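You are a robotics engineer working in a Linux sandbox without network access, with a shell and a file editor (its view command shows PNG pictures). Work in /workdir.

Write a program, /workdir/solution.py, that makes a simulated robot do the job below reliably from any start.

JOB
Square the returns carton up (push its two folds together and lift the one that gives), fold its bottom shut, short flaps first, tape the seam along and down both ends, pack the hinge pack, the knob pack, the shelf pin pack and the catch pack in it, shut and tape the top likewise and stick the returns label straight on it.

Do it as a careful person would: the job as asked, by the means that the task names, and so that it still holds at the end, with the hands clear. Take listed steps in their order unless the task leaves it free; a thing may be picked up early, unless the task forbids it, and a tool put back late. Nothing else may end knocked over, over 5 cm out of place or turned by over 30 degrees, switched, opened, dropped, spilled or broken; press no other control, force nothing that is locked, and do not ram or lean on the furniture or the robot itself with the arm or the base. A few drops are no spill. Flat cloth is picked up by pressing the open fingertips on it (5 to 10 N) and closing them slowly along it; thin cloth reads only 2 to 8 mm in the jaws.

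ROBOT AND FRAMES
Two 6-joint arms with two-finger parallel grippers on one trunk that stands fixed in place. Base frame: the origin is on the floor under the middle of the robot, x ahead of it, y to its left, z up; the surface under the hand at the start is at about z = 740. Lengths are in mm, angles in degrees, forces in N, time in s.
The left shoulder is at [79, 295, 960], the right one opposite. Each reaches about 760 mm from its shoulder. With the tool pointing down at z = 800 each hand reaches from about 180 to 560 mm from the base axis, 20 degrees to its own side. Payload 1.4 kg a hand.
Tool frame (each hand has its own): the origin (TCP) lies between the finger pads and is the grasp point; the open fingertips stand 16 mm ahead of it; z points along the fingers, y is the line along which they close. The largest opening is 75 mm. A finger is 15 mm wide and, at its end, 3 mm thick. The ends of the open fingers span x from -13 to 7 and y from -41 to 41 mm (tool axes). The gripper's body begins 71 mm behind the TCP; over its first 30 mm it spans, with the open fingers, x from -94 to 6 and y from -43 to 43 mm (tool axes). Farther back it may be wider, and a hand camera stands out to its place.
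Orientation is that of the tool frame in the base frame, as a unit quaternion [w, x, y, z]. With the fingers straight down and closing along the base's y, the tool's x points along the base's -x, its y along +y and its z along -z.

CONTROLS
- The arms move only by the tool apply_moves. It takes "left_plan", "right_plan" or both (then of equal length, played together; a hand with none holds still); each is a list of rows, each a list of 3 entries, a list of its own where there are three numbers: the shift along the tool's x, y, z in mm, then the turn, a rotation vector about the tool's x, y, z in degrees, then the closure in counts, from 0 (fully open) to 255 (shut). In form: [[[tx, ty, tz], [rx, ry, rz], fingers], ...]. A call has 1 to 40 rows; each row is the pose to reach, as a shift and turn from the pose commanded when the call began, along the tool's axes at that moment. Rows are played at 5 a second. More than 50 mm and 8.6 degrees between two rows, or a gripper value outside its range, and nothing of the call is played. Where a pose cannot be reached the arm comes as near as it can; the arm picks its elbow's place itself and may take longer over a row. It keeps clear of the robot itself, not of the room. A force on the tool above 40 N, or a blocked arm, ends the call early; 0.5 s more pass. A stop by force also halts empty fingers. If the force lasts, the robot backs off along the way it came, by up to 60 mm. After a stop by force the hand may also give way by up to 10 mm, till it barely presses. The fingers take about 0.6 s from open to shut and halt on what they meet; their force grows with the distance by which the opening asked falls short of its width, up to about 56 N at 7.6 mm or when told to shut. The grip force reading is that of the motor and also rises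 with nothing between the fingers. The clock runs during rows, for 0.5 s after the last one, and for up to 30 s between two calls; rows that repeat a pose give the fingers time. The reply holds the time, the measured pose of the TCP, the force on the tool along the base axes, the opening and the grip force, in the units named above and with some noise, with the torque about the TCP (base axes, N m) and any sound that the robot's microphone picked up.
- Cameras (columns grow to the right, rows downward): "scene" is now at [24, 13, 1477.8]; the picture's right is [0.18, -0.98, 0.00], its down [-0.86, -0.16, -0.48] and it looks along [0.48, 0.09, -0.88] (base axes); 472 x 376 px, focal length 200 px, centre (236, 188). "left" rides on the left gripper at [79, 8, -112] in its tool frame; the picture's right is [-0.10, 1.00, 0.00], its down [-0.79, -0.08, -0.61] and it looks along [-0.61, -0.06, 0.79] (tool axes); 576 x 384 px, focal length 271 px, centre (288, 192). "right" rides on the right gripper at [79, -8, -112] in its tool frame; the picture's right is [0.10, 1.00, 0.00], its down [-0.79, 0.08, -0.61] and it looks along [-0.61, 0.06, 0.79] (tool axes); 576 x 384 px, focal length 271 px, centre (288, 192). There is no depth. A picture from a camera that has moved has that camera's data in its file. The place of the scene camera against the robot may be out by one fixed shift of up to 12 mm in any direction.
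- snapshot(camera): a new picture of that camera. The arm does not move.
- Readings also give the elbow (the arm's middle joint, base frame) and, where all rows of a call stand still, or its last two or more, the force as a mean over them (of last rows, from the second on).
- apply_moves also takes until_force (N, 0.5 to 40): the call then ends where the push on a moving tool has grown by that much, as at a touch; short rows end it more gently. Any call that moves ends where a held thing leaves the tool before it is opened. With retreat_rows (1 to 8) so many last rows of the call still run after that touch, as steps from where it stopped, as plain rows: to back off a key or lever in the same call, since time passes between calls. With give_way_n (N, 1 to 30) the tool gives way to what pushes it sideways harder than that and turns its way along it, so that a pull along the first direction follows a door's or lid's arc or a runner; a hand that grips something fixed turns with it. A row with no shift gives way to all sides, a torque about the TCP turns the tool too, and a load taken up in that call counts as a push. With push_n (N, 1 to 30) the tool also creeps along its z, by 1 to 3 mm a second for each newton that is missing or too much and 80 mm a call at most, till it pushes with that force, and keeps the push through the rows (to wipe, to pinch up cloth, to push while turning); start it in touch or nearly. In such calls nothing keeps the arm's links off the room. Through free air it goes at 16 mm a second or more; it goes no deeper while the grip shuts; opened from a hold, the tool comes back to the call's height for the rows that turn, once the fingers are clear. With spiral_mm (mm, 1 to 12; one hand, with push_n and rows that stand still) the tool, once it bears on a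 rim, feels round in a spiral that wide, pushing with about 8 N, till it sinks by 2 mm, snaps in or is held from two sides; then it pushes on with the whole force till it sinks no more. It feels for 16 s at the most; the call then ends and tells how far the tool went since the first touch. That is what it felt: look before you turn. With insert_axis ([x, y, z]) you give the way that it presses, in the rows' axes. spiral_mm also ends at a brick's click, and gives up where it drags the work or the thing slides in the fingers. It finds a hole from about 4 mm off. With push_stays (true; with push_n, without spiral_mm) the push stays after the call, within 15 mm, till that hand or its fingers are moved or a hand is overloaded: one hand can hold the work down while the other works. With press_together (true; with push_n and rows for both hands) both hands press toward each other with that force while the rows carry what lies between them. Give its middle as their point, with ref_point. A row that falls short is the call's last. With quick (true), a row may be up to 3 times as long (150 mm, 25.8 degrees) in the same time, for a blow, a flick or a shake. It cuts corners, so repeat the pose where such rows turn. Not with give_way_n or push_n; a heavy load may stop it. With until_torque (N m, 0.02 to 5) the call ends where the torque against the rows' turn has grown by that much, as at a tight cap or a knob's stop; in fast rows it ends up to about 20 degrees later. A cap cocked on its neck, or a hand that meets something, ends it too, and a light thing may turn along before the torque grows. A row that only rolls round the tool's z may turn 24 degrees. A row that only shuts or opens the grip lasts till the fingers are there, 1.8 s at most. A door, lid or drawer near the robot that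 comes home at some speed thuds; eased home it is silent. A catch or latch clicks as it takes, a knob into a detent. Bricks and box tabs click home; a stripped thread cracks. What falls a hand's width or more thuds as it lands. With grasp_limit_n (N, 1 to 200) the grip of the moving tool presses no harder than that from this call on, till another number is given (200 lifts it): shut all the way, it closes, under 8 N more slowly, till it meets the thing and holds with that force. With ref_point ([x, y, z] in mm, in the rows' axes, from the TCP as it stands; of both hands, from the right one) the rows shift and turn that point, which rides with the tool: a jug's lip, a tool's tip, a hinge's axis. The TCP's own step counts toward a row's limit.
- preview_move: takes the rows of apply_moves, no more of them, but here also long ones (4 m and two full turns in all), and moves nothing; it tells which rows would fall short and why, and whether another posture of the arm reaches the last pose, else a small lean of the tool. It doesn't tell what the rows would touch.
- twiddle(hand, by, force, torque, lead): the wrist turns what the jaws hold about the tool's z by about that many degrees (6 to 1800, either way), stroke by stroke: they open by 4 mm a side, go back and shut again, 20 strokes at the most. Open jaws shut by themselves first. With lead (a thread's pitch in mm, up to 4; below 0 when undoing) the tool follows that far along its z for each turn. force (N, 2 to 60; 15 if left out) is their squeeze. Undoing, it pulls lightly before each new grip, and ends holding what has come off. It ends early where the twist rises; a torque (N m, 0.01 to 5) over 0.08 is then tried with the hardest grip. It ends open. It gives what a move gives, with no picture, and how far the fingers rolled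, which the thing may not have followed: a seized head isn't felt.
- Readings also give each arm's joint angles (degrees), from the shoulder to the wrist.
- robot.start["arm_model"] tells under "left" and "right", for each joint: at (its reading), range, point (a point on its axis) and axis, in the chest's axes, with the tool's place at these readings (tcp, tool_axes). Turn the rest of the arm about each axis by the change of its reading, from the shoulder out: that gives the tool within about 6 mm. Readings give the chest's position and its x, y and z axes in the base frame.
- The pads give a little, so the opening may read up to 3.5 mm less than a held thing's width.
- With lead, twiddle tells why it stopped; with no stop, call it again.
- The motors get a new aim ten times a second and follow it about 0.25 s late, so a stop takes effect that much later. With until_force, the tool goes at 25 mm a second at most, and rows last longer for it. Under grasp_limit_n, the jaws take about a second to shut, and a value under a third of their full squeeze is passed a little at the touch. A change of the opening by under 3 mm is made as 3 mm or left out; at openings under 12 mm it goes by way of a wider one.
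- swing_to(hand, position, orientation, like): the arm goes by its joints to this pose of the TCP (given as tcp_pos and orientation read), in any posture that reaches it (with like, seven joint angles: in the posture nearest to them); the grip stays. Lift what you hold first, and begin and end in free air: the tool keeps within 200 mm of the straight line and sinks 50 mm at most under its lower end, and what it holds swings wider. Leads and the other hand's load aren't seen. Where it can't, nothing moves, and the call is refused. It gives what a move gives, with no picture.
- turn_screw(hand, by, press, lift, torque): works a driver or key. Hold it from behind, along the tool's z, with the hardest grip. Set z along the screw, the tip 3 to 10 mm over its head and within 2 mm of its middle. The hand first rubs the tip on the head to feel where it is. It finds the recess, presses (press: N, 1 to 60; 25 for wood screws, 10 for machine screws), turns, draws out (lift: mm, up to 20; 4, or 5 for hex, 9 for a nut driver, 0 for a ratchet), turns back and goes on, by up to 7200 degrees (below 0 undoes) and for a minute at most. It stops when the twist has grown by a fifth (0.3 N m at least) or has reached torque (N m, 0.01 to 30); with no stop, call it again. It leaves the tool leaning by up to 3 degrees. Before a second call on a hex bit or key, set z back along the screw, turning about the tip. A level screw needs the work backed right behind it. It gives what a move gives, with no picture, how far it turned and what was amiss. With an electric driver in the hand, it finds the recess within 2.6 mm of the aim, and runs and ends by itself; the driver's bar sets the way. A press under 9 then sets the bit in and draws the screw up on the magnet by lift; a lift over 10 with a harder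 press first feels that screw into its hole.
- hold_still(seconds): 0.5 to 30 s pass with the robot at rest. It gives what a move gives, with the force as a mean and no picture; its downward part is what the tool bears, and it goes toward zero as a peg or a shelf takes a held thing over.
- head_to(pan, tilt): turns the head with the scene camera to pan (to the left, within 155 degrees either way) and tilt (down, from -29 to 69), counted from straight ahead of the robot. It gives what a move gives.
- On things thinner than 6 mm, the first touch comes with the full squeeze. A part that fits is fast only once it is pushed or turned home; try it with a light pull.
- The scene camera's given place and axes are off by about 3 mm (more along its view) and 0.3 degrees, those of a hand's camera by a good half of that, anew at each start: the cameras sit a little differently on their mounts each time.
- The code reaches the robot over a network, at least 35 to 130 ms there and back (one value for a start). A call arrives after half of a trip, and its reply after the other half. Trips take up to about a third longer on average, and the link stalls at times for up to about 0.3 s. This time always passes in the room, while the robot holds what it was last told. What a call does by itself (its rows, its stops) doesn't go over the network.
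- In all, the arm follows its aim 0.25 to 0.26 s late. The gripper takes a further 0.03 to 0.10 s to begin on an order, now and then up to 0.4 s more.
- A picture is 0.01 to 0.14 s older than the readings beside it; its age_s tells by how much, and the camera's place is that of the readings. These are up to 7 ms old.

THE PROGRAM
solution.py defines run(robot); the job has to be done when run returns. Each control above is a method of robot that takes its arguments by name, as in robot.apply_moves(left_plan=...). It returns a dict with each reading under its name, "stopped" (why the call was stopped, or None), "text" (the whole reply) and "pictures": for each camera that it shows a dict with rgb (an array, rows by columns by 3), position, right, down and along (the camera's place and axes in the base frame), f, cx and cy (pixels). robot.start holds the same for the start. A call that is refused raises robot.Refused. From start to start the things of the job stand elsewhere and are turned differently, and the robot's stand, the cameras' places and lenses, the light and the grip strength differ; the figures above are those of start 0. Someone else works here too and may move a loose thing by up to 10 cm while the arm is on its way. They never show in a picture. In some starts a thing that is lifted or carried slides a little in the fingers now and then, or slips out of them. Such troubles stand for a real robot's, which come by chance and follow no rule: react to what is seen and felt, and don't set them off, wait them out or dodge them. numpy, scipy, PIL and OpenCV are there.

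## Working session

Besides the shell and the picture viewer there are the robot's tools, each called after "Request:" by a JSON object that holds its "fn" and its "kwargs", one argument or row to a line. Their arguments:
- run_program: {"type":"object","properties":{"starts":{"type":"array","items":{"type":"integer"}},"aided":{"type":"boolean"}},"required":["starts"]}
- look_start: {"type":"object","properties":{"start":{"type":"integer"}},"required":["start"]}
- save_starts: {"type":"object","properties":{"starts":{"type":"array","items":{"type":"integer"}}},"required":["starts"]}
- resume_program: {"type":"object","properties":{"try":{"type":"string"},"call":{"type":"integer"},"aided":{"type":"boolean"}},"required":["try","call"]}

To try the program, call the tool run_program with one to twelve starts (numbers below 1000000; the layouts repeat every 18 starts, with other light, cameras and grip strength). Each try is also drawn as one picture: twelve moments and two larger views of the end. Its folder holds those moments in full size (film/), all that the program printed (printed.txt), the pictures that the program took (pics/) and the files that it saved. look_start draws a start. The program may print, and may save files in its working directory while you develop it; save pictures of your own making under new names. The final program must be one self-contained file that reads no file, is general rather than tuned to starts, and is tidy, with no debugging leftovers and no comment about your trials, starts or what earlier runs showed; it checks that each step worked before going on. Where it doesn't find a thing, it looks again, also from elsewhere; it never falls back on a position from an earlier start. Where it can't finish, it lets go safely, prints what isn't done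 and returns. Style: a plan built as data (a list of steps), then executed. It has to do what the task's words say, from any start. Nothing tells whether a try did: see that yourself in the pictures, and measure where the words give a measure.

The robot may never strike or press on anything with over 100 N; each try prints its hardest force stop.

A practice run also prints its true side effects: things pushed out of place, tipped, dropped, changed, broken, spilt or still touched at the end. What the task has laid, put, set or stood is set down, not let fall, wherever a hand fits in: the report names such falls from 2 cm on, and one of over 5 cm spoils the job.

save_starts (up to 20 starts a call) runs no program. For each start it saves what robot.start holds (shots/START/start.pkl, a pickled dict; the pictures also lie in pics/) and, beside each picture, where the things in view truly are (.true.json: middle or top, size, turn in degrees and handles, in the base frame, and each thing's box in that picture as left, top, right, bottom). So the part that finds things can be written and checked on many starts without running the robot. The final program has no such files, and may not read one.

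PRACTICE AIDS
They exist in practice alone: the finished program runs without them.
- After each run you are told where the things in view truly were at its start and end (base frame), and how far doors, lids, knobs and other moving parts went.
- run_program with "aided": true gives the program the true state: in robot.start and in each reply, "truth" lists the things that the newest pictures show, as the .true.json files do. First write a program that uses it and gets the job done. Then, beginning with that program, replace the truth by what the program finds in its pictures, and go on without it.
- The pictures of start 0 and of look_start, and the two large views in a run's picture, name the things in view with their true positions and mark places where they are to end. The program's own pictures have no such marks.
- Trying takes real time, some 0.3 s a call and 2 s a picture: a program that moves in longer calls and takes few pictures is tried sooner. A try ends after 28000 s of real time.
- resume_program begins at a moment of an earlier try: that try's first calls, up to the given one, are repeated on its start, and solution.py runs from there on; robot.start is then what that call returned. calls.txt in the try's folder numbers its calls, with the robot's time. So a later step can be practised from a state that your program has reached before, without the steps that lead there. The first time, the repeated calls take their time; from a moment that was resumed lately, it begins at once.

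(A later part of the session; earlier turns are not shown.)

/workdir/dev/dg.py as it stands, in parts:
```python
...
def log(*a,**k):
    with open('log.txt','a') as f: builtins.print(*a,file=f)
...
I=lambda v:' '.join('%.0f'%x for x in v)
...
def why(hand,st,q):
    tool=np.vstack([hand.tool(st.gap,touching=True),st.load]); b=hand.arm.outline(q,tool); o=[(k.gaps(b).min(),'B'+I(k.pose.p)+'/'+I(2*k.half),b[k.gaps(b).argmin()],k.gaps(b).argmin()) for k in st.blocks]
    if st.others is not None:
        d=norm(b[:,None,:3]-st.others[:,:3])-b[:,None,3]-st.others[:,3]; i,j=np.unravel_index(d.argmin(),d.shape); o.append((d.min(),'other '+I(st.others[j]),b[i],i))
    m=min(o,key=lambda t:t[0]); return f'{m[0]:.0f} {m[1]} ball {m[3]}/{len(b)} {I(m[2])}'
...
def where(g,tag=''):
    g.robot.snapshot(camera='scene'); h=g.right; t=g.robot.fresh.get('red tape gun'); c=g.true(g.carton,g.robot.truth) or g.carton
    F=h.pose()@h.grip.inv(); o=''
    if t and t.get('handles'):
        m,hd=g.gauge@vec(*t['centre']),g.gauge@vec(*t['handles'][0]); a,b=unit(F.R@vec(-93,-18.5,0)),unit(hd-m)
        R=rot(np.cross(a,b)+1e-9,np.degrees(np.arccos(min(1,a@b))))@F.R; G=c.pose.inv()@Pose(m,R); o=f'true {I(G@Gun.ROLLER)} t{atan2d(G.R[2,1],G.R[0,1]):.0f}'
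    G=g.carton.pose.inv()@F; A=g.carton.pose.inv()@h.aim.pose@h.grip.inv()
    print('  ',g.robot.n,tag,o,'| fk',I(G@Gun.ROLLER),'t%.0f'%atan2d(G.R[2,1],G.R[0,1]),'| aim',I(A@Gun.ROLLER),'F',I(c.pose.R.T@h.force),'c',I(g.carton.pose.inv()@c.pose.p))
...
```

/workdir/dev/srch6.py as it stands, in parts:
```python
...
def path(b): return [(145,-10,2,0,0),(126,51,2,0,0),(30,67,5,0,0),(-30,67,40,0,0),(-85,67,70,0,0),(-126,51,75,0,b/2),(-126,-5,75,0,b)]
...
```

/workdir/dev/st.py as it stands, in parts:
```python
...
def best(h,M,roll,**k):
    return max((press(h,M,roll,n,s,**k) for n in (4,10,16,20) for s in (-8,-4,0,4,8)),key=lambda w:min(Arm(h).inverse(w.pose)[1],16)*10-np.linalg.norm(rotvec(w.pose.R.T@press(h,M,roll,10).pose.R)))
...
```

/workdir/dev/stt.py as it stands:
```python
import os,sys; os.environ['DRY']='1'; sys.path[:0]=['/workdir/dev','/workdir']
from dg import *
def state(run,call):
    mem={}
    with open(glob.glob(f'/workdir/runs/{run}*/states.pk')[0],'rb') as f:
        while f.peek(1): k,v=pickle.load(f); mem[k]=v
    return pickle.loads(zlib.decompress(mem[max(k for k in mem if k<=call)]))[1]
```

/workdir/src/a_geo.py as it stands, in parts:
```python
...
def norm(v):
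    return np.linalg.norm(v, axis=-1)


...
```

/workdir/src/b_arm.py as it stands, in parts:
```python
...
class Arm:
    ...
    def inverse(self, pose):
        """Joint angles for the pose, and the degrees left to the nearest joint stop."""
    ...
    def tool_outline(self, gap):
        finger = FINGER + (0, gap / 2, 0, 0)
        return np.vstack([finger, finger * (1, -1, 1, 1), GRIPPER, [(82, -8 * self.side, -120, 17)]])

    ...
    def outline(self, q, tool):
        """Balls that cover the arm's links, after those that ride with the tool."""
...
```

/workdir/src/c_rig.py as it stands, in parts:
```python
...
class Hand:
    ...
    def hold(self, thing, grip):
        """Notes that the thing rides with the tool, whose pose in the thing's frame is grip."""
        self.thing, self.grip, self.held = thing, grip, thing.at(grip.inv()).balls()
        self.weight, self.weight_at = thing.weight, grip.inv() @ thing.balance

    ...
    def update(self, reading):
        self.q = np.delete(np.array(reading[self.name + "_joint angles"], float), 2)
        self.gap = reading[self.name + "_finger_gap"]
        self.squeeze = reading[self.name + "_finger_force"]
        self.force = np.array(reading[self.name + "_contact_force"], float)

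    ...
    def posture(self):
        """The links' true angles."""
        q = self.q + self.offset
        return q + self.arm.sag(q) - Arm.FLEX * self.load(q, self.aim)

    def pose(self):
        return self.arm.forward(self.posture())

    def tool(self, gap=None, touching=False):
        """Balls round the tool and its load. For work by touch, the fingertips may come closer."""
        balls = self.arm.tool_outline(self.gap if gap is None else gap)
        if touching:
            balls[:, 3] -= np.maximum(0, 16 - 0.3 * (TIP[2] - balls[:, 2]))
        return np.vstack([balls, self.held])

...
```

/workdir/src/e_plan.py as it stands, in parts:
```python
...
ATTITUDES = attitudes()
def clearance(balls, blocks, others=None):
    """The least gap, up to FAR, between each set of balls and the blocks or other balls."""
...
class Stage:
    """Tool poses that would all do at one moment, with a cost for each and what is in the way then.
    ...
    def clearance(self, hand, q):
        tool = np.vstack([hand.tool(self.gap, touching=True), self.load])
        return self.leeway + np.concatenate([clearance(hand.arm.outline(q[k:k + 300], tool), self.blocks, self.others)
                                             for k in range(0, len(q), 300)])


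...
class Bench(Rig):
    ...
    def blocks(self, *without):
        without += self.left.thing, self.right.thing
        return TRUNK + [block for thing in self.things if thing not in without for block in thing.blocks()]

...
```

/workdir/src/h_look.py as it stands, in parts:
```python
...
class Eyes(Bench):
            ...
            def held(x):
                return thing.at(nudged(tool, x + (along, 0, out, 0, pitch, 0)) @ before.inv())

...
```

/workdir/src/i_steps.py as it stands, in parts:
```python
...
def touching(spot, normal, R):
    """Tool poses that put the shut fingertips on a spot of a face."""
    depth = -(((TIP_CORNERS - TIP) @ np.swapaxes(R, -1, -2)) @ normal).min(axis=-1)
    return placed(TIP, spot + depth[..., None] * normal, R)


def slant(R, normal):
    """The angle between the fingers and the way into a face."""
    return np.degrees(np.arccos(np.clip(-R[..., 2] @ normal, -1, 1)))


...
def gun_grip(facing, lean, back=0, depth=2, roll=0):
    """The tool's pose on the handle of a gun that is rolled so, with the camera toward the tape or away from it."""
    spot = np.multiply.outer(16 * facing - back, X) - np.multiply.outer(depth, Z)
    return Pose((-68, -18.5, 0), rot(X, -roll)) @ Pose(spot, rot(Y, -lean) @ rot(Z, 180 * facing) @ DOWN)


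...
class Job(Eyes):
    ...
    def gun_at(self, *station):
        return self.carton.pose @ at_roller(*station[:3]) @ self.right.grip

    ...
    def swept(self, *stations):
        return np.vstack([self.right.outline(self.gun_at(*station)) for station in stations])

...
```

```bash
cd /workdir && cat > /tmp/t2.py <<'EOF'
import sys; sys.path.insert(0,'/workdir/dev')
from stt import *
import e_plan
for run,n in (('132_start68',268),('132_start72',663),('132_start75',332),('132_start75',805),('132_start94',673),('132_start91',635)):
    S=state(run,n); g=Job.__new__(Job); vars(g).update(S); L,R=g.hands; c=g.carton
    st=((-140,36,85),(-126,36,85),(-126,20,78),(-126,4,70))
    sw=g.swept(*st); links=np.vstack([R.outline(g.gun_at(*s))[-16:] for s in st])
    print(run,n,I(c.pose.p),'%.0f'%c.pose.yaw)
    RR=ATTITUDES[slant(ATTITUDES,Z)<72]
    for y in (-64,0,64):
        o=[]
        for x in (-85,-55,-20,30,80):
            P=c.pose@touching(vec(x,y,55),Z,RR); q,room=L.arm.inverse(P); ok=room>8
            if not ok.any(): o.append('   -   '); continue
            cl=Stage(P,0,g.blocks(),0,sw).clearance(L,q[ok]); b=L.arm.outline(q[ok],L.tool(0))
            d=(norm(b[:,-16:,None,:3]-links[:,:3])-b[:,-16:,None,3]-links[:,3]).min(axis=(1,2))
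            d=np.where(cl>10,d,-99); s=slant(RR[ok],Z); d52=np.where(s<52,d,-99)
            o.append(f'{d52.max():4.0f}/{d.max():3.0f}')
        print('   y',y,*o)
EOF
python3 /tmp/t2.py
```

```text
132_start68 268 438 -127 874 -84
   y -64   33/ 33   37/ 37   31/ 31  -99/-99  -99/-99
   y 0   24/ 24   29/ 29   28/ 28  -99/-99  -99/-99
   y 64  -99/-99   26/ 26   20/ 20  -99/-99  -99/-99
132_start72 663 441 -143 795 -86
   y -64  -99/-99  -99/-99  -99/-99  -99/-99  -99/-99
   y 0  -99/-99   20/ 20   30/ 30  -99/-99  -99/-99
   y 64   10/ 13   33/ 33   28/ 36   12/ 16  -99/-99
132_start75 332 406 -184 875 -89
   y -64  -99/-99  -99/-99  -99/-99  -99/-99  -99/-99
   y 0  -99/-99  -99/-99  -99/-99  -99/-99  -99/-99
   y 64  -99/-99  -99/-99  -99/-99  -99/-99  -99/-99
132_start75 805 394 -161 795 -93
   y -64  -99/-99  -99/-99  -99/-99  -99/-99  -99/-99
   y 0  -99/-99  -99/-99  -99/-99  -99/-99  -99/-99
   y 64  -99/-99   27/ 27   24/ 24  -99/-99  -99/-99
132_start94 673 449 -148 794 -85
   y -64  -99/-99  -99/-99  -99/-99  -99/-99  -99/-99
   y 0  -99/-99  -99/-99   28/ 28  -99/-99  -99/-99
   y 64  -99/ 19   35/ 35   29/ 33   13/ 13  -99/-99
132_start91 635 431 -181 794 -86
   y -64  -99/-99  -99/-99  -99/-99  -99/-99  -99/-99
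   y 0  -99/-99  -99/-99  -99/-99  -99/-99  -99/-99
   y 64  -99/ 18   27/ 27   16/ 20  -99/-99  -99/-99
```

```bash
cd /workdir && cat > /tmp/t2.py <<'EOF'
import sys; sys.path.insert(0,'/workdir/dev')
from stt import *
ST=((165,14,3),(126,14,3),(126,65,3),(40,66,3),(-10,64,30),(-50,63,60),(-80,63,84),(-140,66,85),(-140,36,85),(-126,4,70),(-175,22,40),(-175,100,30))
for run,n in (('132_start68',268),('132_start72',663),('132_start75',332),('132_start75',805),('132_start91',635)):
    S=state(run,n); g=Job.__new__(Job); vars(g).update(S); L,R=g.hands; c=g.carton
    print(run,n,I(c.pose.p),'%.0f'%c.pose.yaw)
    for lean in (5,-5,-15,-25):
        R.hold(g.gun,gun_grip(1,lean))
        P=[g.gun_at(*s) for s in ST]; qs,rooms=zip(*[R.arm.inverse(p) for p in P])
        cl=[clearance(R.arm.outline(q,R.arm.tool_outline(22)),g.blocks()) for q in qs]
        st=((-140,36,85),(-126,36,85),(-126,20,78),(-126,4,70))
        sw=g.swept(*st); links=np.vstack([R.outline(g.gun_at(*s))[-16:] for s in st])
        RR=ATTITUDES[slant(ATTITUDES,Z)<52]; best=[]
        for y in (-64,0,64):
          for x in (-85,-55,-20,30):
            P=c.pose@touching(vec(x,y,55),Z,RR); q,room=L.arm.inverse(P); ok=room>8
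            if not ok.any(): continue
            k=Stage(P,0,g.blocks(),0,sw).clearance(L,q[ok]); b=L.arm.outline(q[ok],L.tool(0))
            d=(norm(b[:,-16:,None,:3]-links[:,:3])-b[:,-16:,None,3]-links[:,3]).min(axis=(1,2))
            best.append((int(np.where(k>10,d,-99).max()),x,y))
        print('  ',lean,'room',I(rooms),'| clear',I(cl),'| pin',max(best))
EOF
python3 /tmp/t2.py
```

```text
132_start68 268 438 -127 874 -84
   5 room 36 35 46 48 40 25 20 17 17 19 23 26 | clear 40 40 40 40 40 40 40 40 40 40 40 40 | pin (38, -55, -64)
   -5 room 27 26 36 37 46 35 31 28 28 29 29 31 | clear 40 40 40 40 40 40 40 40 40 40 40 40 | pin (35, -55, -64)
   -15 room 20 19 27 29 30 28 31 33 33 26 26 38 | clear 40 40 40 40 40 40 40 40 37 40 40 40 | pin (38, -55, 0)
   -25 room -5 -4 15 13 12 17 25 32 30 17 11 22 | clear 40 40 40 40 40 40 40 40 37 37 40 40 | pin (46, -55, -64)
132_start72 663 441 -143 795 -86
   5 room 22 21 30 31 41 26 20 17 17 19 23 26 | clear 40 40 40 40 40 40 31 24 7 31 40 40 | pin (36, -55, 64)
   -5 room 16 14 21 23 29 24 25 28 28 26 30 31 | clear 40 40 40 40 40 40 25 20 5 19 40 40 | pin (43, -55, 64)
   -15 room -10 -10 12 11 8 11 18 28 25 14 12 22 | clear 40 40 40 40 40 40 22 19 6 13 40 40 | pin (45, -55, 64)
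   -25 room -37 -37 -16 -16 -11 -0 12 22 19 5 -3 5 | clear 39 35 40 40 40 40 23 21 9 12 37 40 | pin (58, -85, 64)
132_start75 332 406 -184 875 -89
   5 room 31 30 41 42 37 22 16 14 14 16 20 23 | clear 40 40 40 40 40 40 40 40 40 40 40 40 | pin (-99, 30, 64)
   -5 room 22 20 31 31 40 31 27 24 24 25 26 27 | clear 40 40 40 40 40 40 40 40 40 40 40 40 | pin (-99, 30, 64)
   -15 room 14 12 22 22 31 24 25 33 29 19 20 34 | clear 40 40 40 40 40 40 40 40 34 39 40 40 | pin (22, -55, 0)
   -25 room -6 -2 15 15 12 13 20 28 23 10 5 17 | clear 40 40 40 40 40 40 40 40 32 29 40 40 | pin (33, -20, 0)
132_start75 805 394 -161 795 -93
   5 room 11 10 21 24 28 16 12 10 10 11 15 18 | clear 40 40 40 40 40 40 32 29 10 35 40 40 | pin (26, -55, 64)
   -5 room 2 2 11 15 28 24 22 20 20 21 21 22 | clear 40 40 40 40 40 40 21 22 6 16 40 40 | pin (28, -55, 64)
   -15 room -12 -12 3 7 3 8 18 30 27 14 8 17 | clear 39 39 40 40 40 40 15 17 4 8 40 40 | pin (39, -85, 64)
   -25 room -55 -56 -15 -21 -18 -3 11 23 19 4 -7 -0 | clear -3 -3 40 40 40 26 13 16 5 4 26 40 | pin (54, -85, 64)
132_start91 635 431 -181 794 -86
   5 room 22 20 28 28 38 26 21 18 18 20 24 27 | clear 40 40 40 40 40 40 25 21 6 26 40 40 | pin (26, -55, 64)
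   -5 room 16 13 20 19 29 20 18 28 25 19 25 32 | clear 40 40 40 40 40 40 18 15 3 11 40 40 | pin (29, -55, 64)
   -15 room -12 -12 11 13 7 6 11 21 18 7 6 19 | clear 40 40 40 40 40 40 15 12 2 5 40 40 | pin (47, -85, 64)
   -25 room -39 -40 -18 -16 -14 -5 5 15 11 -2 -8 1 | clear 31 27 40 40 40 33 15 14 5 6 27 40 | pin (56, -85, 64)
```

```bash
cd /workdir && awk '/look 363/,/look 42[0-9]/' runs/132_start92/log.txt | grep -v "TEXT" | cut -c1-150 | head -34; echo ...; awk '/look 446/,/stuck/' runs/132_start92/log.txt | grep -v "TEXT" | cut -c1-150;  echo ...; awk '/look 70[0-9]/,/look 74[0-9]/' runs/132_start68/log.txt | grep -v "TEXT" | cut -c1-150 | head -20
```

```text
   look 363 slr 0.77 tape g 439 -322 1026 y-47 ERR 2 -1 -3|100 -44 -93 tilt93 moved 8 5
      slip 4 5 gap 21.8/60
   365 roll true 139 -3 19 t2 | fk 140 -0 13 t3 | aim 140 -0 14 F 1 1 -8 c -2 1 -1
   367 roll true 125 -4 21 t3 | fk 128 -1 15 t4 | aim 126 0 14 F 7 -3 -7 c -3 2 -1
   369 roll true 125 -0 49 t3 | fk 128 1 43 t4 | aim 126 1 42 F 6 -1 -8 c -3 1 -1
   371 roll true 115 -2 77 t0 | fk 117 1 71 t1 | aim 128 0 69 F -1 -1 -7 c -3 2 -1
   373 roll true 96 -3 76 t2 | fk 97 -1 70 t3 | aim 100 -0 68 F 0 -0 -6 c -3 2 -1
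   375 roll true 96 -7 68 t3 | fk 94 -0 66 t3 | aim 94 1 66 F -0 -1 4 c -2 2 -1
   377 roll true 52 -4 68 t4 | fk 48 5 66 t4 | aim 40 1 66 F 3 -1 2 c -2 2 -1
   379 roll true 45 -7 68 t4 | fk 41 2 67 t4 | aim 35 -3 66 F 1 0 2 c -2 2 -1
      slip 0 0 gap 21.8/59
   385 roll true -5 -2 66 t29 | fk -6 1 66 t30 | aim -10 0 64 F 4 -2 3 c -2 -2 -1
   387 roll true -43 -5 65 t60 | fk -43 -4 67 t62 | aim -53 -0 63 F 5 -2 2 c -3 -3 -1
   389 roll true -82 -3 65 t84 | fk -85 -1 67 t85 | aim -88 2 63 F 6 -2 4 c -3 -3 -1
   391 roll true -104 3 64 t84 | fk -106 3 67 t85 | aim -108 3 63 F 8 -3 4 c -3 -3 -1
   393 roll true -112 1 65 t82 | fk -116 2 63 t83 | aim -113 1 66 F 7 -3 -3 c -3 -3 -1
  !! room right -21.1
   395 roll true -133 -3 65 t82 | fk -137 -3 63 t83 | aim -139 -1 66 F 3 -2 -3 c -3 -3 -1
  !! room right -21.9
   397 roll true -137 -4 38 t83 | fk -137 -2 36 t84 | aim -141 1 38 F 1 -1 -3 c -3 -3 -1
      slip 0 0 gap 21.8/59
  !! room right -16.1
   403 roll true -101 -22 67 t90 | fk -109 -15 43 t87 | aim -126 -0 36 F -6 2 -5 c -2 -3 -1
   405 roll true -98 -20 63 t90 | fk -103 -10 58 t91 | aim -126 10 32 F 8 -4 -1 c -2 -3 -1
tape the bottom: the tape gun is stuck
   NOWAY from 413 182 964 room 4 {'carton': -1}
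   NOWAY to 305 -694 833 room 25 {}
tape the bottom: no free way for the right hand
   look 417 sr 0.81 tape g 347 -663 833 y20 ERR 1 1 -2|-1 0 -1 tilt2 moved 7 2
      slip 4 1 gap 21.8/59
   look 424 s 0.71 carton 418 -114 875 y-86 [1 79 70 75 70] moved 4 1
...
   look 446 slr 0.77 tape g 431 -323 1025 y-117 ERR 1 -0 -3|43 -80 -39 tilt88 moved 4 1
      slip 3 1 gap 21.8/59
   448 roll true 137 -2 16 t2 | fk 139 -6 8 t3 | aim 140 0 14 F 1 -1 -5 c -2 1 -4
   450 roll true 138 3 21 t2 | fk 139 -1 13 t3 | aim 141 4 18 F -0 -2 -6 c -2 1 -4
   452 roll true 125 4 26 t3 | fk 130 2 17 t4 | aim 126 5 19 F 8 -2 -5 c -2 1 -4
   454 roll true 108 16 68 t-1 | fk 122 11 54 t2 | aim 126 3 45 F 3 -0 -2 c -2 1 -4
   456 roll true 65 1 69 t-7 | fk 75 2 57 t-5 | aim 126 -4 37 F 1 3 2 c -2 1 -4
   458 roll true 59 7 69 t-8 | fk 70 8 56 t-6 | aim 126 -5 27 F 1 1 3 c -2 2 -4
tape the bottom: the tape gun is stuck
...
   look 704 sr 0.79 tape g 346 -663 769 y21 ERR 1 1 0|0 0 -1 moved 0 1
   look 709 sr 0.77 tape g 348 -666 823 y20 ERR 0 1 0|-1 1 -1 moved 3 1
      slip 2 1 gap 21.6/53
   look 712 sl 0.83 carton 431 -152 793 y-85 [0 86 86 46 46] ERR 3 -3 -2|0 0 -1 [0 -0 -1 0 -0] moved 1 0
   look 717 sl 0.75 carton 432 -154 793 y-86 [0 89 89 91 91] ERR 4 -5 -2|0 0 -1 [0 -1 -1 1 1] moved 2 1
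   look 720 slr 0.56 tape g 439 -361 956 y178 ERR -11 5 60|66 -57 -75 tilt90 moved 18 14
      slip 0 0 gap 21.6/53
   722 roll true 157 3 -42 t4 | fk 142 19 35 t4 | aim 140 0 14 F 2 4 -1 c -6 -3 2
   724 roll true 157 7 -41 t4 | fk 143 19 35 t4 | aim 139 -7 6 F 1 2 4 c -6 -3 2
tape the top: the tape gun is stuck
   look 733 sr 0.50 tape g 319 -675 819 y19 ERR -95 -39 -22|-1 0 -3 tilt2 moved 24 3
      slip 0 0 gap 21.6/53
   look 740 s 0.76 carton 432 -152 793 y-85 [-0 89 89 80 74] moved 2 1
```

```bash
cd /workdir && awk '/look 278/,/look 306/' runs/132_start92/log.txt | cut -c1-170 | head -20; cat > /tmp/t2.py <<'EOF'
import sys,re; sys.path.insert(0,'/workdir/dev')
from stt import *
for n in (289,290,291,292):
    S=state('132_start92',n); g=Job.__new__(Job); vars(g).update(S); R=g.right
    st=Stage(R.pose()[None],0,g.blocks(),R.gap); R.held=R.held[:0]; print(n,I(R.pose().p),I(R.q),why(R,st,R.posture()))
import collections
E=collections.defaultdict(list)
for f in glob.glob('runs/132*/log.txt')+glob.glob('runs/125*/log.txt'):
    k=None
    for l in open(f):
        m=re.match(r'\s+\d+ roll true (\S+) (\S+) (\S+) t\S+ \| fk (\S+) (\S+) (\S+) t(\S+) \| aim (\S+) (\S+) (\S+)',l)
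        if m:
            v=[float(x) for x in m.groups()]
            key='start' if v[7]>118 and v[9]<28 else 'up' if v[7]>118 and v[9]<55 else 'over' if v[7]>118 else 'down' if v[7]<-120 and v[9]<55 else None
            if key: E[key].append((v[0]-v[3],v[1]-v[4],v[2]-v[5],v[5]-v[9],v[2]))
for k,v in E.items(): v=np.array(v); print(k,len(v),'true-fk, fk-aim z, true z: median',np.median(v,0),'5%',np.percentile(v,5,0),'95%',np.percentile(v,95,0))
EOF
python3 /tmp/t2.py
```

```text
   look 278 s 0.68 tape g 432 -666 769 y177 moved 318 171
== recovered at call 278, clock 487, real 807, cpu 91
  grip r move the tape gun: cost 109 room 50 50 49 48 23 23 23 23 22 clear 31 45 45 45 9 33 45 45 9
   look 281 sr 0.71 tape g 427 -666 769 y173 ERR -2 3 2|-178 24 0 tilt176 moved 5 4
   look 286 sr 0.77 tape g 429 -678 793 y174 ERR -3 3 0|154 -15 7 tilt155 moved 25 5
      slip 18 5 gap 21.6/50
   look 289 sr 0.77 tape g 349 -589 850 y141 ERR 1 3 -4|92 -57 -19 tilt107 moved 8 5
      slip 1 5 gap 21.6/50
  !! room right -61.3
[293] r p=455 -566 778 e=0 0 0|0 0 0 F=1 -1 -2 g=50/0 q=-16 94 16 85 158 9
    STOP 293 stopped in row 8 (right hand): the arm was blocked (forearm on something outside); the commanded pose is now the measured one
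tape the bottom: a move was cut short: stopped in row 8 (right hand): the arm was blocked (forearm on something outside); the commanded pose is now the measured one
  !! room right -10.6
    anchor left -5 2 -8 -> -1 0 -2 False
  !! room right -7.4
    anchor right 0 -3 -3 -> -2 -1 -3 False
   look 301 s 0.78 carton 421 -113 875 y-86 [1 83 79 77 61] moved 1 0
   look 302 s 0.76 carton 420 -113 876 y-86 [1 83 77 80 60] moved 1 0
== recovered at call 303, clock 534, real 862, cpu 95
  grip r move the tape gun: cost 109 room 43 43 43 42 23 23 23 23 22 clear 39 45 45 45 9 33 45 45 9
289 427 -629 847 -23 63 63 45 158 -24 46 B652 -294 875/420 3 300 ball 189/191 579 -522 916 34
290 425 -626 795 -23 80 42 62 160 -11 5 B652 -294 875/420 3 300 ball 189/191 591 -528 842 34
291 424 -625 786 -23 82 42 61 159 -10 1 B652 -294 875/420 3 300 ball 189/191 590 -527 832 34
292 426 -625 787 -23 82 40 62 159 -10 -6 B535 -200 690/900 2000 100 ball 53/191 529 -593 734 0
start 68 true-fk, fk-aim z, true z: median [-1. -1.  3. -1. 17.] 5% [-5. -3.  0. -6.  9.] 95% [ 5.3  4.   9.   3.6 25.6]
up 32 true-fk, fk-aim z, true z: median [-3.   0.   3.  -0.5 45. ] 5% [-10.9  -2.   -0.4  -3.   43. ] 95% [ 1.3  4.4 10.3 20.4 69. ]
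over 27 true-fk, fk-aim z, true z: median [-2.  0.  3.  1. 75.] 5% [-4.  -3.   0.  -1.7 70. ] 95% [ 2.7  3.   7.7  3.  79.1]
down 114 true-fk, fk-aim z, true z: median [-1. -4.  0.  0. 29.] 5% [ -4.  -12.   -4.   -7.7   3.7] 95% [ 6.3  3.3  9.  10.  41. ]
```

```bash
cd /workdir; ls; wc src/*; ls runs | tail -12
```

```text
bak
build
dev
dr
drall
lg
mk
pics
runs
shots
sm
solution.py
src
start0
sv
v
      0       0       0 src/__pycache__
    181     616    4948 src/a_geo.py
    118     905    6143 src/b_arm.py
    180    1034    9100 src/c_rig.py
    196    1219    8643 src/d_things.py
    203    1211    9621 src/e_plan.py
    180    1209    9599 src/f_see.py
    181    1312   10330 src/g_fit.py
    248    1473   13461 src/h_look.py
      3      43     222 src/head.txt
    944    6739   53447 src/i_steps.py
    107     461    4652 src/j_run.py
   2541   16222  130166 total
128_start63
129_start63
130_start63
131_start63
132_start68
132_start72
132_start75
132_start82
132_start91
132_start92
132_start94
132_start96wc: src/__pycache__: Is a directory
```

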